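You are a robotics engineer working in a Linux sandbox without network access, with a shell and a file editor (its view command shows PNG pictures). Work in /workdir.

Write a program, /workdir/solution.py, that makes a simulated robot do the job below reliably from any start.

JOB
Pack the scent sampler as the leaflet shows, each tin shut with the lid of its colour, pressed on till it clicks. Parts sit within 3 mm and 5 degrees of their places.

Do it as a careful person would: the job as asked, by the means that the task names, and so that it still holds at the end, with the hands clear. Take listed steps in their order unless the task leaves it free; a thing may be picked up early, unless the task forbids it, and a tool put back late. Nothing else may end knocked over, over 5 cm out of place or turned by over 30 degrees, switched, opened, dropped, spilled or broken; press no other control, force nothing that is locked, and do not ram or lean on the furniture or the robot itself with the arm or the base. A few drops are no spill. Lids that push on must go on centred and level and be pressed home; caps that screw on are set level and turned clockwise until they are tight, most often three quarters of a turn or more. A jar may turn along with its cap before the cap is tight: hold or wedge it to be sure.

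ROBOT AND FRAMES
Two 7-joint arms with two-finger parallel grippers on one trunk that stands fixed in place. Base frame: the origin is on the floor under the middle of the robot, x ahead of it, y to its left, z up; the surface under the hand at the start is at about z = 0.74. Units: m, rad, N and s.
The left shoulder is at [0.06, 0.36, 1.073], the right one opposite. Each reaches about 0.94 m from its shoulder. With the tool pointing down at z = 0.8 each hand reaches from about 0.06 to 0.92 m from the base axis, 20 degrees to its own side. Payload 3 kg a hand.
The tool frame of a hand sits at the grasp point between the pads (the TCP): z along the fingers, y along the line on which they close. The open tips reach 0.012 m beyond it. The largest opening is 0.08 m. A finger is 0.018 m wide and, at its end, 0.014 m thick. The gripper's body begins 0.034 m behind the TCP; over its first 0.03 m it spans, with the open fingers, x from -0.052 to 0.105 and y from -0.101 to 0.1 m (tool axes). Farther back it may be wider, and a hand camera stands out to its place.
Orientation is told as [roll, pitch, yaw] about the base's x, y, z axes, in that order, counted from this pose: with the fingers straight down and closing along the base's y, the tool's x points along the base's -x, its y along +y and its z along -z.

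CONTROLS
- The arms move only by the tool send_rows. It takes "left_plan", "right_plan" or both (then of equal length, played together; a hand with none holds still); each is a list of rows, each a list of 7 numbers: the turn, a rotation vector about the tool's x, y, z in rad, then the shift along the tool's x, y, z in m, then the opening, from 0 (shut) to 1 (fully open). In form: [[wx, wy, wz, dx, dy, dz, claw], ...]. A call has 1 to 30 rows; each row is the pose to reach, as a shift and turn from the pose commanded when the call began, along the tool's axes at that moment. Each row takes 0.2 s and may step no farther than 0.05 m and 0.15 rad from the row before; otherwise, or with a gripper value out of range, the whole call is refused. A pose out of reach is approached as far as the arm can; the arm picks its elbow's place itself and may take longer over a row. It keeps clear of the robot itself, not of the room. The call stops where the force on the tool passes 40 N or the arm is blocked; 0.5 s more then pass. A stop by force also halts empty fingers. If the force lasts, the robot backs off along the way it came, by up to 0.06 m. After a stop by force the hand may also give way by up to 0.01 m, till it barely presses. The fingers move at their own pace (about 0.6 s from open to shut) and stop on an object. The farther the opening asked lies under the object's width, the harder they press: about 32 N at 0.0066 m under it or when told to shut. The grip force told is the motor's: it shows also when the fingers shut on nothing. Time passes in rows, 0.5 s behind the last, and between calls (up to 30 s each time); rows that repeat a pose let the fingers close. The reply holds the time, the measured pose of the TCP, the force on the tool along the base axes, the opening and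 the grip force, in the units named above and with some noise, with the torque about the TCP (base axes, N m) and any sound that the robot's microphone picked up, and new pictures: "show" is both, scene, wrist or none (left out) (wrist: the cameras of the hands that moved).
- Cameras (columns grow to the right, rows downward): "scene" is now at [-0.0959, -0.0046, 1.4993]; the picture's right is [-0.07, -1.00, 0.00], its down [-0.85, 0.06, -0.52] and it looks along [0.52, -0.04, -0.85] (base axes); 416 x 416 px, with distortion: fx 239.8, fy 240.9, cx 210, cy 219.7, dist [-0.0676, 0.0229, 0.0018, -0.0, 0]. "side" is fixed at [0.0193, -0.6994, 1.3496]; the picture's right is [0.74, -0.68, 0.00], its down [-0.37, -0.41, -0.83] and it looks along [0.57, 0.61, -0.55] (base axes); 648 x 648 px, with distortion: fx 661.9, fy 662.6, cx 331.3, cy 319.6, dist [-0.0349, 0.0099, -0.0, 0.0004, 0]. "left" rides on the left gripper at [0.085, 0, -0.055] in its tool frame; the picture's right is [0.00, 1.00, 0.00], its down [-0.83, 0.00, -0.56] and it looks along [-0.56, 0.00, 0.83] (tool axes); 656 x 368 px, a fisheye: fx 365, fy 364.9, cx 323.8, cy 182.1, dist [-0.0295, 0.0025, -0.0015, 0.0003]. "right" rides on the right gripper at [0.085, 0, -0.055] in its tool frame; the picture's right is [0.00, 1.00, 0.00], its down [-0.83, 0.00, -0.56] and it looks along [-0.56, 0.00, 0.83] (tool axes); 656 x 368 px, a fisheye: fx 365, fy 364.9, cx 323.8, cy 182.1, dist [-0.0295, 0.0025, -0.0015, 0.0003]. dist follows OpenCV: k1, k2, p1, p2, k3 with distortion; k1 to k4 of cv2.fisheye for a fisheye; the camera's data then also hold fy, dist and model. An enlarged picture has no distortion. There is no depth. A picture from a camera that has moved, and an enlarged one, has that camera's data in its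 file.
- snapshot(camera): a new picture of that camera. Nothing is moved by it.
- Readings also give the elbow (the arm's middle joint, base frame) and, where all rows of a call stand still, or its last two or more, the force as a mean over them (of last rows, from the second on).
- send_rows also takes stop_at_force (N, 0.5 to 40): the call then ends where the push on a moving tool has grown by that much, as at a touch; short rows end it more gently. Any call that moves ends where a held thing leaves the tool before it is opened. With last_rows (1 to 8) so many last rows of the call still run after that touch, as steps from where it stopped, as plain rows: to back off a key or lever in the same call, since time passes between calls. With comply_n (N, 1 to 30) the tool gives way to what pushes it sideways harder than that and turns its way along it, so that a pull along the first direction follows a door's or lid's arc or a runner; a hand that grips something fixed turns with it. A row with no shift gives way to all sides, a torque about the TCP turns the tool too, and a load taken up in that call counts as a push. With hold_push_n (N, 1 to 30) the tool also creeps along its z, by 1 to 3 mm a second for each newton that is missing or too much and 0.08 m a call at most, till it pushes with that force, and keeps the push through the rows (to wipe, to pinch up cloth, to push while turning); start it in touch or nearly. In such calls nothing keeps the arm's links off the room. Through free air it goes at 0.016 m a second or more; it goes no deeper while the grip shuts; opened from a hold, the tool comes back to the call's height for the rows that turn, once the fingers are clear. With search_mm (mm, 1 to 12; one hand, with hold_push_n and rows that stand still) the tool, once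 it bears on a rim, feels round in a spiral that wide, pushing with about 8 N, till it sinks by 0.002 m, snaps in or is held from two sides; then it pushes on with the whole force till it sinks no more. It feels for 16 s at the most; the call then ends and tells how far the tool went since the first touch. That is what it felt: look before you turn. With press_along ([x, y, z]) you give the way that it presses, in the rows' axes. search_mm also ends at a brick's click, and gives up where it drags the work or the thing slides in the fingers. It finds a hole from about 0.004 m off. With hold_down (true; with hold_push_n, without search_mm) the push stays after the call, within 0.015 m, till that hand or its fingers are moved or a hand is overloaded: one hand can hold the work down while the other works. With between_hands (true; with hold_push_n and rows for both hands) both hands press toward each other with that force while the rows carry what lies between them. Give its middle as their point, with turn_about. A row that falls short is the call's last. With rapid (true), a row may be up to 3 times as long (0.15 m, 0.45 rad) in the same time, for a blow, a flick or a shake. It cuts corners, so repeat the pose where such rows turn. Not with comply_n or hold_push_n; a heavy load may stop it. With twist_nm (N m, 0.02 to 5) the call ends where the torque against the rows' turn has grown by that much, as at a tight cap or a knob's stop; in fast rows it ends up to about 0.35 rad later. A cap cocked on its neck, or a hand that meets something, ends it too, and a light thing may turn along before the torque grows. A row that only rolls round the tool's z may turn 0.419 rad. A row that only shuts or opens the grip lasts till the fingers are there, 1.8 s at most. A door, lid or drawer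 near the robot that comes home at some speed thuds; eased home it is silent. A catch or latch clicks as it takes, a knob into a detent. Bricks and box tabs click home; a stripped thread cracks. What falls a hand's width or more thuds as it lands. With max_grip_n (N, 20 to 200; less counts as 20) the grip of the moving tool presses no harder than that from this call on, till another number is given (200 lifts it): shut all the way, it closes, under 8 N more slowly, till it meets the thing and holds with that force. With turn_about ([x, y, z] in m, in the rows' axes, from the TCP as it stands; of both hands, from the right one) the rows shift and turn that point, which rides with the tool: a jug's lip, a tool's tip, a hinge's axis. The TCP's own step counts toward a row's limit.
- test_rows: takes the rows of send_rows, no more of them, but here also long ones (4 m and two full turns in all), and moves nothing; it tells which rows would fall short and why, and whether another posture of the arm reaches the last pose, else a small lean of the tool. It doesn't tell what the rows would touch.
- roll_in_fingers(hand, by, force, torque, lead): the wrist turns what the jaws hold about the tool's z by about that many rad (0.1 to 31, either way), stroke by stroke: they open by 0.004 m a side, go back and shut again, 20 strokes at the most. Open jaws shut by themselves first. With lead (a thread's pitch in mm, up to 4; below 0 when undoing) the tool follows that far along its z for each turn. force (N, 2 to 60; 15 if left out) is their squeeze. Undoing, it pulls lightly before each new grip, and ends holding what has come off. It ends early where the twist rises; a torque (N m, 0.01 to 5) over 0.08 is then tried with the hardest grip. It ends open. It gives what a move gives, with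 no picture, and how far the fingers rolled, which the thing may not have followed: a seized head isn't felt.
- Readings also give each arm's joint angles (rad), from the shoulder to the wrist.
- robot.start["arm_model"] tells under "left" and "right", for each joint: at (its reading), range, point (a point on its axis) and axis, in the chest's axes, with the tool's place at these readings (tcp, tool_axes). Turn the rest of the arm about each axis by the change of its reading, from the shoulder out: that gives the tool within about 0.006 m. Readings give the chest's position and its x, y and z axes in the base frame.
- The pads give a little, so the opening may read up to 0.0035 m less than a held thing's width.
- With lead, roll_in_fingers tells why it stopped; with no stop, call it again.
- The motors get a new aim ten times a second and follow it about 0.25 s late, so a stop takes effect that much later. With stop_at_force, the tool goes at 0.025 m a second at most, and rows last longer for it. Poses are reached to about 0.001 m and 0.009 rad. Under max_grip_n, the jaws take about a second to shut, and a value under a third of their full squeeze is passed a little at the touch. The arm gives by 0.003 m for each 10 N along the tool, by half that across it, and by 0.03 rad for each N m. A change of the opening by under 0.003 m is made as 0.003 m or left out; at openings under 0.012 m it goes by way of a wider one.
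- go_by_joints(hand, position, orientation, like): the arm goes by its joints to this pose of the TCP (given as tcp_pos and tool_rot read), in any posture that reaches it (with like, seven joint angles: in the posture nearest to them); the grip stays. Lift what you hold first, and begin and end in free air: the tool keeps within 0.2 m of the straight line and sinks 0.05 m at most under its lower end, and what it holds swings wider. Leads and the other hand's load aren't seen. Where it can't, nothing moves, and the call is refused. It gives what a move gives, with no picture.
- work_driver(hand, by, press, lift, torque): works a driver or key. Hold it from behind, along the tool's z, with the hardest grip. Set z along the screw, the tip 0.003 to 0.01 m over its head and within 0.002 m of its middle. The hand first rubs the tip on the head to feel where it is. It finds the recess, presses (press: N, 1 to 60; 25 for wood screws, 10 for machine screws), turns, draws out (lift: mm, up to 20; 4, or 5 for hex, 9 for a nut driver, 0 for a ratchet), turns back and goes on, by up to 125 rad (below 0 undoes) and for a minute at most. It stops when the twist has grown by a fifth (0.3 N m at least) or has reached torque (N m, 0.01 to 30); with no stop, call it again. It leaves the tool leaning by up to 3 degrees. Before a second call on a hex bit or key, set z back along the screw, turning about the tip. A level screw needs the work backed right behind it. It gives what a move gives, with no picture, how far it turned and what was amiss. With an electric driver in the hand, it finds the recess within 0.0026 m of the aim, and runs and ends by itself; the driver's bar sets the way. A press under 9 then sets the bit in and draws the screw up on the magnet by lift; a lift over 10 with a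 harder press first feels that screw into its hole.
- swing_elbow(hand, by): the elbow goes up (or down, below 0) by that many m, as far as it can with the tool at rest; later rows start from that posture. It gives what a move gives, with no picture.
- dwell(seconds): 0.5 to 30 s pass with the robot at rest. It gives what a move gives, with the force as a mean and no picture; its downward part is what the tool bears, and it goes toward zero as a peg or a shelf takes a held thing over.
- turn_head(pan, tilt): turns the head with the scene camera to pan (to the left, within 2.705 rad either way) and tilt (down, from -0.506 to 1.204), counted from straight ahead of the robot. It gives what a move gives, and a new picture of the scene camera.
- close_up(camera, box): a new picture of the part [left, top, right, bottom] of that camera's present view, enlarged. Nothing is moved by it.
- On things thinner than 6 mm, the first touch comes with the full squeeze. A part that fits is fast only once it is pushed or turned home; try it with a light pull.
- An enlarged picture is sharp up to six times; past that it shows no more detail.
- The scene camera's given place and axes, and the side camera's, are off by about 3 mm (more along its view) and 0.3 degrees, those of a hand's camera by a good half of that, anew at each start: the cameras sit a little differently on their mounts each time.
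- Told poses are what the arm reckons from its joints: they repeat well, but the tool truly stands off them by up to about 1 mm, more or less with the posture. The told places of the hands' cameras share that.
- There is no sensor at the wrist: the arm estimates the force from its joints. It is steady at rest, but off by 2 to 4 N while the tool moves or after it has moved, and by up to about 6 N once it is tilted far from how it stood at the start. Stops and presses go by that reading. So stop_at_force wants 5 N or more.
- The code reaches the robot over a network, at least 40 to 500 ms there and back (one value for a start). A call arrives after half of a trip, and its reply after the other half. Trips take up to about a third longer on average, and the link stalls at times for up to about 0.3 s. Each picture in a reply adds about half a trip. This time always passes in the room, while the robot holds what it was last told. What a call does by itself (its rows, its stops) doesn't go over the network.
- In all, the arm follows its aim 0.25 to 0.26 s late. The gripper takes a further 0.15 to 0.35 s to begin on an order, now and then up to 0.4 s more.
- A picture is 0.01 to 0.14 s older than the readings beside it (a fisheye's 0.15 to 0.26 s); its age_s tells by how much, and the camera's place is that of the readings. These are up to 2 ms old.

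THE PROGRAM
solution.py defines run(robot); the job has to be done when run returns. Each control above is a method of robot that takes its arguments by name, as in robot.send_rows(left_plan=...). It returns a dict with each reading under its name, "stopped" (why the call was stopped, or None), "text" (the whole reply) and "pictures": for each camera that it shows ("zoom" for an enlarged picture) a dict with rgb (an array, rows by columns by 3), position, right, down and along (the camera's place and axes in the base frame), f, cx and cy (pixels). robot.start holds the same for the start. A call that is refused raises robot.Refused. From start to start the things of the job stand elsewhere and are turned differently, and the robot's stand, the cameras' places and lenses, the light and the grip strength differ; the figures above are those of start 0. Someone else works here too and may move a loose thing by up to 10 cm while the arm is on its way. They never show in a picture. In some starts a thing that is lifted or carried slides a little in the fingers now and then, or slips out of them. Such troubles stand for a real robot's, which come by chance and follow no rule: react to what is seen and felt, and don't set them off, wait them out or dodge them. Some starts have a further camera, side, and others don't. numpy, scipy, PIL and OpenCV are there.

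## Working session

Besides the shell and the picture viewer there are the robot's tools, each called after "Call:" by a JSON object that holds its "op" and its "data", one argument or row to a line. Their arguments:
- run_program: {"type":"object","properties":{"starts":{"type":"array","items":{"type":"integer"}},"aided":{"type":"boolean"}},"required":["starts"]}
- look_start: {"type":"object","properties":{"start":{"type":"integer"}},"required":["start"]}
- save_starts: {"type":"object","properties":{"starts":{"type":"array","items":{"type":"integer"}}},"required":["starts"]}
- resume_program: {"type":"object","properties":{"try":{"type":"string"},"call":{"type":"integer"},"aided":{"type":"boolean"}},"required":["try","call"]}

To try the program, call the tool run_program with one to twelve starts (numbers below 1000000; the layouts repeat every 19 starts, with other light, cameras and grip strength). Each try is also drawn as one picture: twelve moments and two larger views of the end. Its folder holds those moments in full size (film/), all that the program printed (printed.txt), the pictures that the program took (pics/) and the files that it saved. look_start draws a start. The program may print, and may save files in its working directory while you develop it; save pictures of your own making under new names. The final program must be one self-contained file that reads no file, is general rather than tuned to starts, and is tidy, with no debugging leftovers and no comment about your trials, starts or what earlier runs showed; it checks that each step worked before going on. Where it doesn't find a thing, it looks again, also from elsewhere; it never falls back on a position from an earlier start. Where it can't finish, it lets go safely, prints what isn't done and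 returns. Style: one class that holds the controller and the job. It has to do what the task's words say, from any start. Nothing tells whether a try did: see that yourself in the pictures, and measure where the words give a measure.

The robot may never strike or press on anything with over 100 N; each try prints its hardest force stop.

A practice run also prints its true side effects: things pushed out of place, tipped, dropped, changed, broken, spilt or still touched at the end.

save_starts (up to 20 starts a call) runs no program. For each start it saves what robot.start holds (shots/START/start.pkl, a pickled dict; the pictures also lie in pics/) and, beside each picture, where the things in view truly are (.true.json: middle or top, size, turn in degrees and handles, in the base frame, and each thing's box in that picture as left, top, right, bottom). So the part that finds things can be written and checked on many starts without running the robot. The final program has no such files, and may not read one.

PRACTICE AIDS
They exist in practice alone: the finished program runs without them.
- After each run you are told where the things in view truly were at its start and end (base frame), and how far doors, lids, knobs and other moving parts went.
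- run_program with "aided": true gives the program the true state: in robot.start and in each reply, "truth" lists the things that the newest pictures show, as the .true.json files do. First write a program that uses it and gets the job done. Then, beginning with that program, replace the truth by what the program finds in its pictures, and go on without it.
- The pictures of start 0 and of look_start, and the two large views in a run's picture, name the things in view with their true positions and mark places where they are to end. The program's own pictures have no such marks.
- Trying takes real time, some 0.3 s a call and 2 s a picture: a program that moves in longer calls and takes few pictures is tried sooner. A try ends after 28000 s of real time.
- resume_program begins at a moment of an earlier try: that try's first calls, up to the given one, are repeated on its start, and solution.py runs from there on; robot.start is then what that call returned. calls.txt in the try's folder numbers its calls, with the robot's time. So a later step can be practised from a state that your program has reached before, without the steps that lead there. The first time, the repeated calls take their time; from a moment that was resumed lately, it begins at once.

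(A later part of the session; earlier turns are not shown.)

```bash
cd /workdir && ls && wc -l src/* && cat build.py && cat src/p1_head.py
```

```text
aided.py
ba.py
build.py
cal.py
dev.py
e1.py
e10.py
e11.py
e2.py
e3.py
e4.py
e5.py
e6.py
e7.py
e8.py
e9.py
ed.py
log.txt
mont.py
packer.py
pics
runs
sh.py
shots
show.py
sm.py
solution.py
src
src_bak1
start0
t1.py
t10.py
t11.py
t12.py
t13.py
t14.py
t15.py
t16.py
t17.py
t18.py
t19.py
t2.py
t20.py
t21.py
t22.py
t23.py
t24.py
t25.py
t26.py
t27.py
t3.py
t4.py
t5.py
t6.py
t7.py
t8.py
t9.py
tr.py
truth19.txt
v
    16 src/collect.py
    24 src/drop.py
    11 src/head.py
    74 src/log.py
   469 src/p1_head.py
   282 src/p2_see.py
   168 src/p3_move.py
    76 src/p4_find.py
   282 src/p5_plan.py
   705 src/p6_job.py
  2107 total
import sys,glob
src=''.join(open(f).read() for f in sorted(glob.glob('/workdir/src/p*.py')))
open('/workdir/packer.py','w').write(src)
if len(sys.argv)>1:
    open('/workdir/solution.py','w').write(src+(open('/workdir/src/'+sys.argv[1]+'.py').read().replace("exec(open('/workdir/src/log.py').read())",open('/workdir/src/log.py').read()) if sys.argv[1]!='final' else ''))
"""Packs the scent sampler: dividers, tins, lids, match pot, snuffer bell and cover.

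Things are found by fitting their outlines to the hand cameras' pictures. Each one is then
moved with a grasp that is checked for reach and clearance, and is looked at again over its
place and after it is let go. Poses are 4 x 4 matrices in the base frame; a thing's own frame
has its origin in the middle of its underside, z up and its front (plate, label) toward -y.
"""
from contextlib import suppress
from itertools import islice
from types import SimpleNamespace as Record

import cv2
import numpy as np
from scipy.spatial import ConvexHull
from scipy.spatial.transform import Rotation

HANDS = ("left", "right")
OTHER = {"left": "right", "right": "left"}
UP = np.array([0.0, 0.0, 1.0])
TOOL_DOWN = np.diag([-1.0, 1.0, -1.0, 1.0])
MM = 0.001

# The leaflet's plan in the order of its steps: what each part goes on, and its x, y, z (mm) and
# turn (degrees) there.
CELLS = {"purple": (-58, 29), "orange": (58, 29), "green": (58, -29), "pink": (-58, -29)}
PLAN = {
    "long divider": ("case", 0, 0, 8, 0),
    "first short divider": ("case", -29, 0, 8, 90),
    "second short divider": ("case", 29, 0, 8, 90),
    **{colour + " tin": ("case", x, y, 8, 0) for colour, (x, y) in CELLS.items()},
    **{colour + " lid": (colour + " tin", 0, 0, 29.2, 0) for colour in CELLS},
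    "match pot": ("case", 0, -29, 8, 0),
    "snuffer bell": ("case", 0, 29, 8, 0),
    "cover": ("case", 0, 0, 8, 0),
}

TABLE_TOP = 0.74
BOARD_TOP = TABLE_TOP + 12 * MM
WIDEST_GAP = 0.08
USUAL_POSTURE = np.array([0.3, 0.3, 0.0, 2.0, 0.0, 0.8, -0.8])
LEAST_ELBOW_BEND = 0.75
LEAST_SPARE = 8 * MM
PRESS_SLANT = 0.3
GAMMA = 2.2
LABEL_HALF_ANGLE = 48
LOOKING_HEIGHT = 0.07
SWING_HEIGHT = 1.0
MEETING_POINT = (0.47, 0.0, SWING_HEIGHT)
STAND_OFF = 0.09
PAD_OUTLINE = ((8.75, 3, 9.9), (8.75, 9.67, 9.9), (8.75, 9.67, -4.37), (-10.84, 9.67, -4.37),
               (-10.84, 3, -4.37))
WORKING_AREA = ((0.62, -0.08), (0.32, 0.6))

# Rounds of views over the table: the camera's x, distance to the side, z, and the x it faces.
SURVEY_VIEWS = (((0.48, 0.17, 1.17, 0.56), (0.52, 0.27, 1.16, 0.76)),
                ((0.42, 0.3, 1.08, 0.52), (0.6, 0.15, 1.12, 0.72)),
                ((0.4, 0.14, 1.05, 0.62), (0.64, 0.36, 1.14, 0.7)))
LEANS = (0, -12, 12, -24, 24)
UNDERHAND_LEANS = (180, 168, -168)
STEEP_LEANS = (-45, 45)
SIDE_LEANS = (-70, 70, -90, 90, -112, 112, -135, 135)

# How each paint may look: (hue, hue tolerance, least and most saturation, least value).
PAINTS = {
    "purple": [(275, 25, 0.30, 1.0, 0.05)],
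    "orange": [(26, 11, 0.62, 1.0, 0.36)],
    "green": [(122, 28, 0.35, 1.0, 0.05)],
    "pink": [(348, 15, 0.33, 0.8, 0.25)],
    "cream": [(40, 180, 0.0, 0.46, 0.52)],
    "white": [(40, 180, 0.0, 0.42, 0.36)],
    "plain": [(40, 180, 0.0, 0.36, 0.02)],
    "red": [(6, 13, 0.48, 1.0, 0.10)],
    "brass": [(43, 14, 0.50, 1.0, 0.12)],
    "walnut": [(18, 8, 0.40, 0.85, 0.05)],
    "birch": [(39, 10, 0.28, 0.70, 0.25), (50, 20, 0.0, 0.5, 0.96)],
}


class Trouble(Exception):
    """A step did not go as planned."""


class Shortfall(Trouble):
    """An arm did not get as far as it was sent."""


class Packer:
    """The controller and the job."""

    def __init__(self, robot):
        self.robot, self.readings = robot, robot.start
        self.random, self.clicks, self.setbacks = np.random.default_rng(0), 0, 0
        self.shapes, self.hand = self.make_shapes(), self.hand_shape()
        self.poses, self.packed, self.lost, self.labelled = {}, set(), set(), set()
        self.working, self.astir, self.twisted, self.board_outline = None, set(), set(), None
        self.holder = self.held = self.grasp = self.width = self.source = None
        self.shoulders = {hand: np.add(robot.start["arm_model"][hand]["point"][0],
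                                       robot.start["chest position"]) for hand in HANDS}
        self.parks = {hand: self.frame((0.38, side * 0.55, 1.06)) @ TOOL_DOWN
                      for hand, side in zip(HANDS, (1, -1))}
        self.camera_errors = {hand: np.eye(4) for hand in HANDS}
        self.aims = {hand: self.tool(hand) for hand in HANDS}
        self.claws = {hand: 1.0 for hand in HANDS}
        self.lenses = {hand: self.develop(robot.start["pictures"][hand]) for hand in HANDS}
        camera = self.frame(self.lenses["left"].position)
        camera[:3, :3] = Rotation.from_matrix(self.lenses["left"].axes).as_matrix()
        self.mount = np.linalg.inv(self.tool("left")) @ camera

    # ------------------------------------------------------------------ geometry

    @staticmethod
    def frame(position=(0, 0, 0), turn=(0, 0, 0)):
        """Pose(s) from positions and rotation vectors."""
        position, turn = np.asarray(position, float), np.asarray(turn, float)
        count = np.broadcast_shapes(position.shape[:-1], turn.shape[:-1])
        pose = np.zeros(count + (4, 4))
        pose[..., :3, :3] = Rotation.from_rotvec(turn.reshape(-1, 3)).as_matrix().reshape(
            turn.shape[:-1] + (3, 3))
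        pose[..., :3, 3] = position
        pose[..., 3, 3] = 1.0
        return pose

    @staticmethod
    def apply(pose, points):
        return points @ np.swapaxes(pose[..., :3, :3], -1, -2) + pose[..., None, :3, 3]

    @staticmethod
    def shifted(pose, by):
        pose = pose.copy()
        pose[..., :3, 3] += by
        return pose

    @staticmethod
    def unit(vector):
        vector = np.asarray(vector, float)
        return vector / (np.linalg.norm(vector, axis=-1, keepdims=True) + 1e-12)

    @staticmethod
    def wrap(angle, period=2 * np.pi):
        return (angle + period / 2) % period - period / 2

    @staticmethod
    def yaw(pose):
        return np.arctan2(pose[..., 1, 0], pose[..., 0, 0])

    @staticmethod
    def tilt(pose):
        return np.arccos(np.clip(pose[..., 2, 2], -1, 1))

    @staticmethod
    def turn_between(first, second):
        """Rotation vector, in base axes, that takes the first pose to the second."""
        return Rotation.from_matrix(second[:3, :3] @ first[:3, :3].T).as_rotvec()

    def nudged(self, pose, shift, turn, pivot):
        """Pose(s) turned about the own point `pivot` and shifted, both in base axes."""
        centre = self.apply(pose, pivot[None])[..., 0, :]
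        return self.frame(centre + shift, turn) @ self.shifted(pose, -centre)

    # ------------------------------------------------------------------ shapes

    @staticmethod
    def convex(corners):
        """A convex solid: its face planes, corners and bounding sphere. Corners in mm."""
        corners = np.asarray(corners, float) * MM
        planes = np.unique(ConvexHull(corners).equations.round(6), axis=0)
        centre = (corners.min(0) + corners.max(0)) / 2
        return Record(planes=planes, corners=corners, centre=centre,
                      radius=np.linalg.norm(corners - centre, axis=1).max())

    def block(self, xs, ys, zs):
        return self.convex([(x, y, z) for x in xs for y in ys for z in zs])

    def drum(self, *rings, sides=24):
        """The convex solid round the z axis through rings of (radius, height)."""
        angles = np.arange(sides) * 2 * np.pi / sides
        return self.convex([(r * np.cos(a), r * np.sin(a), z) for r, z in rings for a in angles])

    def line(self, start, end, face, other, always=False, spacing=7.0):
        """Edge samples, each a row of point, tangent, both faces' normals and `always`.

        An edge shows where it is an outline; with `always`, wherever either face shows.
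        """
        start, end = np.asarray(start, float), np.asarray(end, float)
        count = max(1, round(np.linalg.norm(end - start) / spacing))
        along = self.unit(end - start)
        return [np.r_[(start + (end - start) * (k + 0.5) / count) * MM, along, face, other, always]
                for k in range(count)]

    def loop(self, outline, z, face, always=False, spacing=7.0, inward=False):
        """Samples of a level polygon, counter-clockwise, between a level face and its walls."""
        rows = []
        for start, end in zip(outline, list(outline[1:]) + [outline[0]]):
            wall = self.unit([end[1] - start[1], start[0] - end[0], 0]) * (-1 if inward else 1)
            rows += self.line((*start, z), (*end, z), face, wall, always, spacing)
        return rows

    def prism(self, outline, low, high, always=False, spacing=7.0):
        """Samples of all the edges of an upright prism."""
        rows = self.loop(outline, high, UP, always, spacing)
        rows += self.loop(outline, low, -UP, always, spacing)
        walls = [self.unit([b[1] - a[1], a[0] - b[0], 0])
                 for a, b in zip(outline, list(outline[1:]) + [outline[0]])]
        for k, corner in enumerate(outline):
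            rows += self.line((*corner, low), (*corner, high), walls[k - 1], walls[k], False,
                              spacing)
        return rows

    def ring(self, radius, z, face, other, always=False, count=36):
        """Samples of a circle round the z axis; normals are given as (outward, upward)."""
        rows = []
        for angle in np.arange(count) * 2 * np.pi / count:
            out = np.array([np.cos(angle), np.sin(angle), 0])
            rows.append(np.r_[(out * radius + UP * z) * MM, np.cross(UP, out),
                              self.unit(out * face[0] + UP * face[1]),
                              self.unit(out * other[0] + UP * other[1]), always])
        return rows

    def flank(self, low, high, levels, count=30):
        """Samples of the side of a cone between two rings of (radius, height)."""
        rows, half = [], np.pi / count
        for angle in np.arange(count) * 2 * half:
            out = np.array([[np.cos(a), np.sin(a), 0] for a in (angle, angle - half, angle + half)])
            faces = self.unit(out[1:] * (high[1] - low[1]) + UP * (low[0] - high[0]))
            start, end = out[0] * low[0] + UP * low[1], out[0] * high[0] + UP * high[1]
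            rows += self.line(start, end, *faces, spacing=np.linalg.norm(end - start) / levels)
        return rows

    def band(self, radius, z, normal, paint, count=8):
        """Paint samples round the z axis, each as (point, normal, paint)."""
        outs = [np.array([np.cos(a), np.sin(a), 0])
                for a in (np.arange(count) + 0.5) * 2 * np.pi / count]
        return [(out * radius + UP * z, out * normal[0] + UP * normal[1], paint) for out in outs]

    def shape(self, edges, paints, solids, **more):
        edges = np.array(edges, np.float32)
        corners = np.vstack([solid.corners for solid in solids])
        centre = (corners.min(0) + corners.max(0)) / 2
        fields = dict(
            points=edges[:, :3], tangents=edges[:, 3:6], faces=edges[:, 6:9],
            others=edges[:, 9:12], always=edges[:, 12] > 0,
            spots=np.array([paint[0] for paint in paints], np.float32) * np.float32(MM),
            spot_faces=self.unit([paint[1] for paint in paints]).astype(np.float32),
            paints=np.array([list(PAINTS).index(paint[2]) for paint in paints]),
            solids=solids, opaque=solids, corners=corners, centre=centre,
            radius=np.linalg.norm(corners - centre, axis=1).max(), height=corners[:, 2].max(),
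            period=0.0, grid=5 * MM, lying=np.pi / 2, floor=BOARD_TOP, sure=0.5,
            hover=28 * MM, proud=4 * MM, slides=False, good=0.76, play=2 * MM,
            swings=np.minimum(0.25, 5 * MM / np.hypot(*np.ptp(corners, axis=0)[[[1, 0, 0], [2, 2, 1]]] / 2))
            * [1, 1, 1 if more.get("period") else 1e-5],
            spins=np.arange(24) * np.pi / 12, skin=self.skin(solids, 8 * MM))
        return Record(**{**fields, **more})

    @staticmethod
    def oblong(x, y):
        return [(-x, -y), (x, -y), (x, y), (-x, y)]

    def case_shape(self):
        edges = self.loop(self.oblong(85.1, 56.2), 30, UP, True, inward=True)
        slots = [(89.4, 0, 1, 0), (-89.4, 0, -1, 0)]
        slots += [(x, 60.4 * side, 0, side) for x in (-29, 29) for side in (-1, 1)]
        edges = [row for row in edges
                 if all(np.hypot(row[0] / MM - x, row[1] / MM - y) > 6 for x, y, _, _ in slots)]
        for x, y, out_x, out_y in slots:
            out, side = np.array([out_x, out_y, 0.0]), np.array([-out_y, out_x, 0.0])
            back = np.array([x, y, 30.0])
            edges += self.line(back - 2 * side, back + 2 * side, UP, -out, True, 2)
            if out_y:
                for wall in (-side, side):
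                    foot = back - 4.2 * out + 2.7 * wall
                    edges += self.line(foot - 20 * UP, foot - 5 * UP, -out, -out, True, 3.5)
        corners = np.array([self.oblong(90.9, 61.8), self.oblong(93.05, 63.9)])
        for k, wall in enumerate(([0, -1, 0], [1, 0, 0], [0, 1, 0], [-1, 0, 0])):
            bevel = self.unit(UP + wall)
            for ends, z, face in zip(corners[:, [k, (k + 1) % 4]], (30, 27.8), (UP, wall)):
                edges += self.line((*ends[0], z), (*ends[1], z), face, bevel)
        edges += [row for row in self.prism(self.oblong(99.9, 70.9), 0.8, 7.3)
                  if row[1] > -70 * MM or abs(row[0]) > 40 * MM]
        edges += self.prism([(x, y - 78.9) for x, y in self.oblong(37.8, 8)], 0.4, 7.6, spacing=6)
        paints = [((x, y, 30), UP, "walnut") for x in (-70, -10, 10, 70) for y in (-60, 60)]
        paints += [((x, y, 30), UP, "walnut") for x in (-89, 89) for y in (-30, 30)]
        paints += [((x, -81, 8), UP, "brass") for x in (-34, -20, -6, 6, 20, 34)]
        solids = [self.block((-100, 100), (-71, 71), (0, 8)),
                  self.block((-38, 38), (-87, -71), (0, 8))]
        for side in (-1, 1):
            solids.append(self.convex([(x, side * y, z) for x in (-91, 91)
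                                       for y, z in ((56, 8), (64, 8), (64, 28), (62, 30), (56, 30))]))
            solids.append(self.convex([(side * x, y, z) for y in (-62, 62)
                                       for x, z in ((85, 8), (93, 8), (93, 28), (91, 30), (85, 30))]))
        return self.shape(edges, paints, solids, period=2 * np.pi, grid=8 * MM, good=1.0)

    def divider_shape(self, half, notches):
        """A slat with notches at the given x; they open upward if there are two."""
        def comb(y, deep):
            return [(x + dx, z) for x in notches
                    for dx, z in ((-2.4, y), (-2.4, deep), (2.4, deep), (2.4, y))]
        if len(notches) == 2:
            outline = [(-half, 0), (half, 0), (half, 22)] + comb(22, 11)[::-1] + [(-half, 22)]
        else:
            outline = [(-half, 0)] + comb(0, 11) + [(half, 0), (half, 22), (-half, 22)]
        rows = [row for row in self.prism(outline, -2, 2, True, 5) if abs(row[3]) > 0.5]
        rows += [row for row in self.prism(outline, -2, 2, True, 1.8) if abs(row[4]) > 0.5]
        edges = np.array(rows + [row for row in self.prism(outline, -1, 1, True, 0.4)
                                 if abs(row[5]) > 0.5])
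        for start in (0, 3, 6, 9):
            edges[:, start:start + 3] = edges[:, [start, start + 2, start + 1]] * [1, -1, 1]
        xs = np.linspace(8 - half, half - 8, 6)
        paints = [((x, 2 * side, z), (0, side, 0), "birch") for x in xs for side in (-1, 1)
                  for z in (10, 18)]
        paints += [((x, 0, z), (0, 0, z - 1), "birch") for x in xs for z in (0, 22)]
        bites = {-15: 0, 15: 1.5, -45: 1, 45: 2.5} if len(notches) == 2 else {16: 0, -16: 1, -38: 2}
        holds = [hold for x, penalty in bites.items()
                 for hold in self.holds((x, 0, 14.5), 4, LEANS, penalty=penalty)]
        holds += [hold for x in np.arange(10 - half, half - 9, 16)
                  if min(abs(x - notch) for notch in notches) > 10
                  for hold in self.holds((x, 0, 7.5), 4, UNDERHAND_LEANS, rise=-4)]
        holds += [Record(width=22 * MM, penalty=0.0, graze=4 * MM,
                         grasp=self.frame((x * MM, 0, 11 * MM), (roll, 0, 0))
                         @ TOOL_DOWN @ self.frame((0, 0, -9 * MM)))
                  for x in np.arange(10 - half, half - 9, 16) for roll in (-np.pi / 2, np.pi / 2)
                  if min(abs(x - notch) for notch in notches) > 10]
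        return self.shape(edges, paints, [self.block((-half, half), (-2, 2), (0, 22))],
                          holds=holds, spins=np.array([0, np.pi]),
                          notches=np.array(notches) * MM, period=np.pi, slides=True, sure=0.58, good=0.64, play=3 * MM,
                          floor=BOARD_TOP + 6 * MM)

    def tin_shape(self, colour):
        edges = self.ring(23.9, 35.2, (0, 1), (1, 0)) + self.ring(23.2, 35.5, (0, 1), (-1, 0))
        edges += self.ring(24, 0.8, (0, -1), (1, 0)) + self.flank((24.1, 2), (24.1, 34), 4)
        edges += self.ring(23.1, 29.6, (-1, 0), (-1, 0), True)
        paints = self.band(24, 30, (1, 0), colour, 12) + self.band(24, 5, (1, 0), colour)
        paints += self.band(7, 36, (0, 1), "cream", 4) + self.band(14, 0, (0, -1), colour, 6)
        holds = self.holds((0, 0, 30), 48, LEANS) + self.holds((0, 0, 19), 48, STEEP_LEANS, 4)
        holds += self.holds((0, 0, 9), 48, SIDE_LEANS, 4) + self.holds((0, 0, 6), 48, UNDERHAND_LEANS)
        return self.shape(edges, paints, [self.drum((24, 0), (24, 35.9))], holds=holds,
                          opaque=[self.drum((24, 0), (24, 29.6))])

    def lid_shape(self, colour):
        edges = self.ring(26.5, 9.6, (0, 1), (1, 0)) + self.ring(26.6, 0, (0, -1), (1, 0))
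        edges += self.ring(17, 10.6, (0, 1), (0, 1), True, 28)
        edges += self.flank((26.6, 1), (26.6, 9), 1)
        paints = self.band(21.5, 10.4, (0, 1), colour, 10) + self.band(9, 10.4, (0, 1), "cream", 6)
        paints += self.band(26.5, 5, (1, 0), colour, 6) + self.band(12, 0, (0, -1), colour)
        holds = self.holds((0, 0, 7), 53, LEANS, rise=8)
        holds += self.holds((0, 0, 3.4), 53, UNDERHAND_LEANS, rise=-8)
        return self.shape(edges, paints, [self.drum((26.5, 0), (26.5, 10.4))], holds=holds,
                          hover=22 * MM, proud=4.5 * MM)

    def pot_shape(self):
        edges = self.ring(22.5, 31.6, (0, 1), (1, 0)) + self.ring(22.45, 1, (0, -1), (1, 0))
        edges += self.ring(19.4, 31.6, (0, 1), (-1, 0)) + self.flank((22.5, 2), (22.5, 29), 4)
        paints = self.band(22.5, 22, (1, 0), "white", 10) + self.band(21, 31, (0, 1), "white", 6)
        paints += self.band(8, 40, (0, 1), "red", 8) + self.band(12, 0, (0, -1), "white", 6)
        solids = [self.drum((22.5, 0), (22.5, 31)), self.drum((17.5, 31), (17.5, 40))]
        holds = self.holds((0, 0, 28.5), 45, LEANS, rise=4)
        holds += self.holds((0, 0, 17), 45, STEEP_LEANS, 4) + self.holds((0, 0, 8), 45, SIDE_LEANS, 4)
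        return self.shape(edges, paints, solids, holds=holds)

    def bell_shape(self):
        edges = self.ring(22.5, 0.2, (0, -1), (1, 0.42)) + self.flank((22.5, 0), (15.8, 16), 2)
        edges += self.ring(15.7, 15.6, (1, 0.42), (0.62, 0.8)) + self.flank((6.8, 29), (6.8, 38), 2)
        edges += self.ring(6.4, 39.4, (0, 1), (1, 0), count=18)
        paints = self.band(19, 8, (1, 0.42), "brass") + self.band(11, 20, (0.6, 0.8), "brass", 6)
        paints += self.band(12, 0, (0, -1), "brass", 6) + [((0, 0, 40), UP, "brass")]
        solids = [self.drum((22.5, 0), (15.7, 16.2), (5, 25)),
                  self.drum((6.8, 25), (6.8, 38.5), (5.5, 40), sides=12)]
        holds = self.holds((0, 0, 33), 13, LEANS + STEEP_LEANS, 7)
        holds += self.holds((0, 0, 1), 44, SIDE_LEANS + UNDERHAND_LEANS, 4)
        return self.shape(edges, paints, solids, holds=holds, lying=1.96)

    def cover_shape(self):
        knob = [(12.1 * np.cos(a), 12.1 * np.sin(a)) for a in np.arange(8) * np.pi / 4]
        edges = self.prism(self.oblong(96.8, 67.8), 0, 46.2, spacing=8)
        edges += self.loop(self.oblong(96.8, 67.8), 46.2, UP, True, 9)
        edges += self.prism(knob, 49, 70.5, spacing=2.2)
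        paints = self.band(7, 71, (0, 1), "walnut") + self.band(12, 62, (1, 0), "walnut")
        paints += self.band(42, 49, (0, 1), "plain", 12)
        solids = [self.block((-97, 97), (-68, 68), (0, 49)), self.drum((13, 49), (13, 71), sides=8)]
        return self.shape(edges, paints, solids, opaque=[self.drum((12.1, 49), (12.1, 70.5), sides=8)],
                          holds=self.holds((0, 0, 57.5), 24, LEANS, rise=8),
                          spins=np.arange(1, 16, 2) * np.pi / 8, period=np.pi, sure=0.36, good=0.46,
                          play=3 * MM)

    def stand_shape(self):
        solids = [self.block((-45, 45), (-55, 55), (0, 6))]
        solids += [self.block((-40, 40), (y - 7, y + 7), (6, 13)) for y in (-40, 0, 40)]
        return self.shape(self.prism(self.oblong(45, 55), 0, 6), [((0, 20, 6), UP, "walnut")], solids)

    def leaflet_shape(self):
        """A sheet that leans back on its foot; the frame lies under its lower edge."""
        lean = self.frame(turn=(1.107, 0, 0))
        edges = np.array(self.loop([(-210, 0), (210, 0), (210, 297), (-210, 297)], 0, UP, True, 14))
        edges[:, :12] = (edges[:, :12].reshape(-1, 3) @ lean[:3, :3].T).reshape(-1, 12)
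        sheet = [(x, y, 0) for x in (-204, -20, 204) for y in (15, 60, 120, 180)]
        paints = [(lean[:3, :3] @ spot, lean[:3, 2], "cream") for spot in sheet]
        solid = self.convex([(x, y, z) for x in (-210, 210)
                             for y, z in ((0, 0), (190, 0), (133, 265.6))])
        return self.shape(edges, paints, [solid], period=2 * np.pi, sheet=lean,
                          grid=12 * MM, floor=TABLE_TOP)

    def pads_shape(self, gap):
        """The outlines of the fingers' black pads in the tool frame, centred on the camera."""
        edges, paints = [], []
        for side in (-1, 1):
            path = [(x, side * (gap / MM / 2 + y), z) for x, y, z in PAD_OUTLINE]
            for start, end in zip(path, path[1:]):
                start, end = np.array([[0.88, 0.12], [0.12, 0.88]]) @ [start, end]
                edges += self.line(start, end, (1, 0, 0), (1, 0, 0), True, 1.2)
            paints += [((9, side * (gap / MM / 2 + 10), z), (1, 0, 0), "white") for z in (-4, 2, 8)]
        return self.shape(edges, paints, [self.block((-9, 9), (-54, 54), (-7, 12))], opaque=[],
                          centre=self.mount[:3, 3])

    def make_shapes(self):
        shapes = {
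            "leaflet": self.leaflet_shape(),
            "case": self.case_shape(), "cover": self.cover_shape(), "stand": self.stand_shape(),
            "long divider": self.divider_shape(87.6, (-29, 29)),
            "first short divider": self.divider_shape(58.6, (0,)),
            "second short divider": self.divider_shape(58.6, (0,)),
            "match pot": self.pot_shape(), "snuffer bell": self.bell_shape()}
        for colour in CELLS:
            shapes[colour + " tin"] = self.tin_shape(colour)
            shapes[colour + " lid"] = self.lid_shape(colour)
        return shapes

    def holds(self, bite, width, leans, depth=7.5, rise=0.0, penalty=0.0):
        """Ways to pinch a thing across its y at the point `bite`, `depth` mm beyond the TCP.

        With `rise`, leaning fingers bite higher, so that their corners reach no lower.
        """
        return [Record(width=width * MM, penalty=penalty, graze=0.0,
                       grasp=self.frame((bite + UP * rise * abs(np.sin(lean))) * MM, (0, lean, 0))
                       @ TOOL_DOWN @ self.frame((0, 0, -depth * MM))) for lean in np.radians(leans)]

    def hand_shape(self):
        """A finger at no opening and the rest of the hand, as solids and as surface points."""
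        finger = [self.block((-9, 9), (0, 14), (-10, 12)),
                  self.convex([(x, y, z) for x in (-11, 11)
                               for y, z in ((4, -8), (16, -2), (28, -36), (4, -36))])]
        body = [self.block((-33, 33), (-101, 101), (-110, -34)),
                self.block((-52, 107), (-30, 30), (-110, -34)),
                self.drum((62, -300), (62, -110), sides=12)]
        return Record(finger=finger, body=body, finger_skin=self.skin(finger, 3 * MM),
                      body_skin=self.skin(body, 16 * MM))

    @staticmethod
    def skin(solids, spacing):
        """Points about `spacing` apart on the surfaces of solids."""
        clouds = []
        for solid in solids:
            kept = [solid.corners]
            for a, b, c in solid.corners[ConvexHull(solid.corners).simplices]:
                count = int(max(np.linalg.norm([b - a, c - a, c - b], axis=1)) / spacing * 2) + 2
                u, v = np.meshgrid(*[np.linspace(0, 1, count)] * 2)
                kept.append((a + u[..., None] * (b - a) + v[..., None] * (c - a))[u + v <= 1.0001])
            points = np.vstack(kept)
            first = np.unique(np.rint(points / spacing), axis=0, return_index=True)[1]
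            clouds += [solid.corners, points[first]]
        return np.vstack(clouds)

    def hand_solids(self, pose, gap):
        """Both fingers at an opening and the rest of the hand, as (pose, solids)."""
        return [(pose @ self.frame(turn=UP * angle) @ self.frame((0, gap / 2, 0)), self.hand.finger)
                for angle in (0, np.pi)] + [(pose, self.hand.body)]

    def hand_points(self, gap):
        """Points on both fingers at an opening, in the tool frame."""
        points = self.hand.finger_skin + [0, gap / 2, 0]
        return np.vstack([points, points * [1, -1, 1]])
```

```bash
cd /workdir && cat src/p2_see.py
```

```text
    # ------------------------------------------------------------------ pictures

    @staticmethod
    def project(picture, points):
        """Pixel coordinates of points in the base frame."""
        local = (points - picture.position.astype(points.dtype)) @ picture.axes.astype(points.dtype)
        x, y, z = local[..., 0], local[..., 1], local[..., 2]
        if picture.dist is None:
            scale = 1 / np.maximum(z, 1e-4)
        else:
            radius = np.hypot(x, y) + 1e-9
            angle = np.arctan2(radius, z)
            square, k = np.minimum(angle * angle, 2.0), picture.dist
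            scale = angle / radius * (
                1 + square * (k[0] + square * (k[1] + square * (k[2] + square * k[3]))))
        return np.stack([picture.cx + picture.f * x * scale, picture.cy + picture.fy * y * scale], -1)

    @staticmethod
    def tone(light):
        """Light on a scale on which an edge has the same step in the shade as in the sun."""
        return np.log(light ** (1 / GAMMA) + 20)

    def develop(self, raw, screens=()):
        """A reply's picture made ready for use. `screens` are (pose, solids) that hide things."""
        rgb = raw["rgb"].astype(np.float32)
        fisheye = raw.get("model") == "fisheye"
        picture = Record(
            position=np.array(raw["position"], float), f=float(raw["f"]),
            axes=self.unit([raw["right"], raw["down"], raw["along"]]).T,
            fy=float(raw.get("fy", raw["f"])), cx=float(raw["cx"]), cy=float(raw["cy"]),
            dist=[float(k) for k in raw["dist"]] if fisheye else None, rgb=rgb,
            size=np.array(rgb.shape[1::-1]), screens=list(screens), fields={},
            light=cv2.GaussianBlur(rgb ** GAMMA, (0, 0), 0.8 if fisheye else 1.0))
        picture.tone = self.tone(picture.light)
        slope = np.hypot(cv2.Sobel(picture.tone, -1, 1, 0), cv2.Sobel(picture.tone, -1, 0, 1)) / 8
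        picture.grain = max(0.008, 2.0 * float(np.median(np.linalg.norm(slope, axis=2))))
        hsv = cv2.cvtColor(cv2.GaussianBlur(rgb, (0, 0), 1.0) / 255, cv2.COLOR_RGB2HSV)
        hue, saturation, value = hsv[..., 0], hsv[..., 1], hsv[..., 2]
        picture.paints = np.stack([np.max([
            np.clip(1 + (spread - np.abs(self.wrap(hue - middle, 360))) / 4, 0, 1)
            * np.clip(1 + np.minimum(saturation - least, most - saturation) / 0.08, 0, 1)
            * np.clip(value / dimmest * 4 - 3, 0, 1)
            for middle, spread, least, most, dimmest in looks], 0) for looks in PAINTS.values()])
        return picture

    @staticmethod
    def edge_field(picture, slack):
        """For 8 directions, how well each pixel lies on such an edge, give or take `slack` px."""
        if 0 not in picture.fields:
            across = cv2.Sobel(picture.tone, -1, 1, 0) / 8
            down = cv2.Sobel(picture.tone, -1, 0, 1) / 8
            total, layers = (across ** 2 + down ** 2).sum(2), []
            for angle in np.arange(8) * np.pi / 8:
                power = ((down * np.float32(np.cos(angle)) - across * np.float32(np.sin(angle)))
                         ** 2).sum(2)
                crest = cv2.dilate(power, np.ones((5, 5), np.uint8))
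                layers.append(power / (power + (1.5 * picture.grain) ** 2)
                              * (power / (total + 1e-9)) ** 3 * np.sqrt(power / (crest + 1e-9)))
            picture.fields[0] = np.stack(layers).astype(np.float32)
        if slack not in picture.fields:
            layers = []
            for layer in picture.fields[0]:
                for step in range(slack):
                    kernel = cv2.getStructuringElement((cv2.MORPH_CROSS, cv2.MORPH_RECT)[step % 2],
                                                       (3, 3))
                    layer = np.maximum(layer, cv2.dilate(layer, kernel) - 0.8 / (slack + 1))
                layers.append(layer)
            picture.fields[slack] = np.stack(layers)
        return picture.fields[slack]

    def hidden(self, eye, points, screens):
        """Which points cannot be seen from `eye` for the (pose, solids) in the way."""
        result = np.zeros(len(points), bool)
        for pose, solids in screens:
            inverse = np.linalg.inv(pose)
            origin = self.apply(inverse, eye[None])[0]
            rays = self.apply(inverse, points) - origin
            lengths = (rays ** 2).sum(1)
            for solid in solids:
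                nearest = np.clip(rays @ (solid.centre - origin) / lengths, 0, 1)
                gaps = np.linalg.norm(origin + rays * nearest[:, None] - solid.centre, axis=1)
                near = np.flatnonzero((gaps < solid.radius) & ~result)
                if len(near):
                    outside = solid.planes[:, :3] @ origin + solid.planes[:, 3] + 0.4 * MM
                    rate = rays[near] @ solid.planes[:, :3].T
                    crossing = -outside / np.where(np.abs(rate) < 1e-9, 1e-9, rate)
                    enter = np.where(rate <= -1e-9, crossing, 0).max(1)
                    leave = np.where(rate > -1e-9, crossing, 1).min(1)
                    result[near] = np.maximum(enter, 0) < np.minimum(leave, 1)
        return result

    def showing(self, shape, poses, picture):
        """Which edge samples and paint samples face the camera, for each of the poses."""
        eyes = np.einsum("nji,nj->ni", poses[:, :3, :3], picture.position - poses[:, :3, 3])
        eyes = eyes.astype(np.float32)
        first = eyes @ shape.faces.T > (shape.faces * shape.points).sum(1)
        second = eyes @ shape.others.T > (shape.others * shape.points).sum(1)
        spots = eyes @ shape.spot_faces.T - (shape.spot_faces * shape.spots).sum(1)
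        return ((first != second) | (shape.always & first),
                spots > 0.25 * np.linalg.norm(eyes, axis=1, keepdims=True))

    def pixels(self, picture, points):
        """Nearest columns and rows of points, and whether they lie in the picture."""
        spots = np.rint(self.project(picture, points)).astype(np.int32)
        inside = ((spots >= 2) & (spots < picture.size - 2)).all(-1)
        spots[~inside] = 0
        return spots[..., 0], spots[..., 1], inside

    def paint_match(self, shape, poses, picture):
        """How well the thing's paints show at each of the poses, from 0 to 1."""
        columns, rows, inside = self.pixels(picture, self.apply(poses.astype(np.float32),
                                                                shape.spots))
        shown = self.showing(shape, poses, picture)[1] & inside
        values = picture.paints[shape.paints, rows, columns] * shown
        shares = [(values[:, group].sum(1) + 0.3) / (shown[:, group].sum(1) + 0.6)
                  for group in (shape.paints == paint for paint in set(shape.paints))]
        return np.sqrt(np.min(shares, 0) * values.sum(1) / (shown.sum(1) + 0.5))

    def edge_match(self, shape, poses, picture, slack, thinning=1):
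        """For each of the poses, the shares of the thing's edges that show and that are in view."""
        shown = self.showing(shape, poses, picture)[0][:, ::thinning]
        which, sample = np.nonzero(shown)
        single = poses.astype(np.float32)
        points = self.apply(single, shape.points[::thinning])[which, sample]
        tangents = (shape.tangents[::thinning] @ np.swapaxes(single[:, :3, :3], 1, 2))[which, sample]
        way = self.project(picture, points + tangents * np.float32(MM)) - self.project(picture, points)
        direction = np.rint(np.arctan2(way[:, 1], way[:, 0]) * 8 / np.pi).astype(int) % 8
        columns, rows, inside = self.pixels(picture, points)
        values = self.edge_field(picture, slack)[direction, rows, columns] * inside
        return np.array([np.bincount(which, part, len(poses)) for part in (values, inside)]) / (
            shown.sum(1) + 2)

    def search(self, shape, poses, pictures, freedom, keep=4):
        """Climbs from the likeliest of many poses to a few that fit the pictures best.

        `freedom` is how far (three shifts, three turns) the poses lie from their neighbours.
        """
        def rate(batch, scale):
            total, views = 0, 0.5
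            for picture in pictures:
                reach = np.linalg.norm(batch[:, :3, 3].mean(0) - picture.position)
                slack = min((1, 2, 4, 7), key=lambda s: abs(s - scale * 4 * MM * picture.f / reach))
                edges, in_view = self.edge_match(shape, batch, picture, slack,
                                                 max(1, len(shape.points) // 150) | 1)
                total += edges * (0.3 + self.paint_match(shape, batch, picture))
                views += in_view
            return total / views

        def best(batch, scale, count, apart):
            scores = np.concatenate([rate(batch[k:k + 1500], scale)
                                     for k in range(0, len(batch), 1500)])
            marks = self.apply(batch, shape.centre + shape.radius * np.array(
                [[0, 0, 0], [0, 0, 1], [1, 0, 0]][:3 if shape.period > 4 else 2]))
            if shape.period:
                along = batch[:, :3, 0]
                marks = np.concatenate([marks, shape.radius * along[:, :, None] * along[:, None] / 2], 1)
            chosen = []
            while len(chosen) < count and scores.max() > 0:
                chosen.append(int(np.argmax(scores)))
                scores[np.abs(marks - marks[chosen[-1]]).max((1, 2)) < apart] = 0
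            return batch[chosen]

        if len(poses) > 3000:
            paint = np.array([np.concatenate([self.paint_match(shape, poses[k:k + 5000], picture)
                                              for k in range(0, len(poses), 5000)])
                              for picture in pictures])
            paint = paint.max(0) + paint.mean(0)
            poses = poses[np.argsort(-paint)[:max(3000, min(len(poses) // 8, 12000))]]
        if not len(poses):
            return poses
        for scale, count, apart in ((1.0, 8 * keep, 0.006), (0.7, 4 * keep, 0.008),
                                    (0.5, 2 * keep, 0.01), (0.3, keep, 0.012)):
            poses = best(poses, scale, count, apart)
            if not len(poses):
                return poses
            steps = self.random.normal(size=(len(poses), 16 * np.count_nonzero(freedom), 6))
            steps *= np.asarray(freedom) * scale * 0.7
            steps[:, 0] = 0
            poses = self.nudged(poses[:, None], steps[..., :3], steps[..., 3:], shape.centre)
            poses = poses.reshape(-1, 4, 4)
        return best(poses, 0.25, keep, 0.012)

    def visible_edges(self, shape, pose, picture, screens):
        """Indices of the edge samples that the picture should show."""
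        chosen = np.flatnonzero(self.showing(shape, pose[None], picture)[0][0])
        points = self.apply(pose, shape.points[chosen].astype(float))
        end_on = (self.unit(points - picture.position) * (shape.tangents[chosen] @ pose[:3, :3].T)).sum(1)
        useful = self.pixels(picture, points)[2] & (np.abs(end_on) < 0.96)
        chosen, points = chosen[useful], points[useful]
        screens = [(pose, shape.opaque)] + picture.screens + list(screens)
        return chosen[~self.hidden(picture.position, points, screens)]

    @staticmethod
    def crests(profiles):
        """Marks the local maxima in each row."""
        inner = profiles[:, 1:-1]
        return np.pad((inner >= profiles[:, :-2]) & (inner > profiles[:, 2:]), ((0, 0), (1, 1)))

    def edge_offsets(self, shape, pose, picture, chosen, window):
        """Looks across each chosen edge sample for the edge, within about `window` metres.

        Edges are picked by contrast and placed by the light, which blur does not shift.
        Returns the rates of the samples' crosswise motion with the pose, their offsets
        (both in metres at the sample) and how clearly each edge was seen.
        """
        points = self.apply(pose, shape.points[chosen].astype(float))
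        spots = self.project(picture, points)
        rates = np.stack([self.project(picture, points + 1e-4 * axis) - spots
                          for axis in np.eye(3)], -1) / 1e-4
        along = np.einsum("nij,nj->ni", rates, shape.tangents[chosen] @ pose[:3, :3].T)
        scale = picture.f / np.linalg.norm(points - picture.position, axis=1)
        along = self.unit(along)
        across = along[:, ::-1] * [-1, 1]
        spread = np.maximum(window * scale, 0.9)[:, None]
        steps = np.arange(-np.ceil(2.5 * spread.max()) - 1, np.ceil(2.5 * spread.max()) + 1.1, 0.5)
        lanes = np.linspace(-1, 1, 5) * np.clip(1.2 * MM * scale, 1.5, 8)[:, None]
        grid = (spots[:, None, None] + across[:, None, None] * steps[:, None]
                + (along[:, None] * lanes[..., None])[:, :, None]).astype(np.float32)
        grid = grid.reshape(-1, len(steps), 2)
        light = cv2.remap(picture.light, grid[..., 0], grid[..., 1], cv2.INTER_LINEAR,
                          borderMode=cv2.BORDER_REPLICATE).reshape(len(points), 5, -1, 3).mean(1)
        slope, contrast = (np.linalg.norm(values[:, 3:] - values[:, :-3], axis=2) / 1.5
                           for values in (light, self.tone(light)))
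        steps, rows = steps[:-3] + 0.75, np.arange(len(points))
        strength = contrast ** 2 / (contrast ** 2 + picture.grain ** 2)
        merit = self.crests(contrast) * strength * contrast ** 0.5 * np.exp(-0.5 * (steps / spread) ** 2)
        peak = merit.argmax(1)
        clarity = strength[rows, peak] * (merit.max(1) > 0)
        exact = self.crests(slope) * slope * (np.abs(steps - steps[peak, None]) < 1.6)
        values = np.where(exact.any(1, keepdims=True), slope, contrast)
        peak = np.clip(np.where(exact.any(1), exact.argmax(1), peak), 1, len(steps) - 2)
        before, top, after = values[rows, peak - 1], values[rows, peak], values[rows, peak + 1]
        offset = steps[peak] + np.clip(0.25 * (after - before) / (2 * top - before - after + 1e-9),
                                       -0.25, 0.25)
        clarity *= np.exp(-0.5 * (offset / spread[:, 0] / 1.3) ** 2)
        pull = np.einsum("ni,nij->nj", across, rates) / scale[:, None]
        lever = points - self.apply(pose, shape.centre[None])
        return np.hstack([pull, np.cross(lever, pull)]), offset / scale, clarity

    def fit(self, shape, pose, pictures, doubt, screens=(), window=2 * MM, axes=np.eye(3)):
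        """Fits a pose to the edges in the pictures.

        `doubt` is how far the given pose may be off, in three shifts and three turns along
        `axes`. The result holds the pose, the share of the edges and of the paints that
        were seen where they belong, and how many edge samples were in view.
        """
        weights = np.kron(np.eye(2), axes.T) / np.asarray(doubt, float)[:, None]
        prior, moved, clarity = weights.T @ weights, np.zeros(6), np.zeros(0)
        for turn, size in enumerate(np.r_[np.geomspace(window, 0.45 * MM, 6), 0.45 * MM]):
            if turn % 2 == 0:
                views = [(p, self.visible_edges(shape, pose, p, screens)) for p in pictures]
                views = [view for view in views if len(view[1])]
            if not views:
                return Record(pose=pose, edges=0.0, paint=0.0, count=0, score=0.0)
            rates, offsets, clarity = map(np.concatenate, zip(
                *[self.edge_offsets(shape, pose, p, chosen, size) for p, chosen in views]))
            step = np.zeros(6)
            for _ in range(3):
                miss = (offsets - rates @ step) / max(0.7 * size, 0.3 * MM)
                trust = clarity / (1 + miss ** 2) / (0.35 * MM) ** 2 * min(1, 40 / len(miss))
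                step = np.linalg.solve((rates.T * trust) @ rates + prior,
                                       (rates.T * trust) @ offsets - prior @ moved)
            moved += step
            pose = self.nudged(pose, step[:3], step[3:], shape.centre)
        paint = np.average([self.paint_seen(shape, pose, picture, screens) for picture, _ in views],
                           weights=[len(chosen) for _, chosen in views])
        edges = clarity.sum() / (len(clarity) + 3)
        return Record(pose=pose, edges=edges, paint=paint, count=len(clarity),
                      score=edges * min(1.0, 0.15 + 1.4 * paint))

    def paint_seen(self, shape, pose, picture, screens):
        """The share of the thing's unhidden paint samples that show their paint."""
        points = self.apply(pose, shape.spots.astype(float))
        columns, rows, shown = self.pixels(picture, points)
        shown &= self.showing(shape, pose[None], picture)[1][0]
        shown &= ~self.hidden(picture.position, points,
                              [(pose, shape.opaque), *picture.screens, *screens])
        values = picture.paints[shape.paints, rows, columns]
        shares = [(values[group].sum() + 0.4) / (group.sum() + 0.6)
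                  for group in (shown & (shape.paints == paint) for paint in set(shape.paints))]
        return float(np.sqrt(min(shares) * (values[shown].sum() + 0.4) / (shown.sum() + 0.6)))
```

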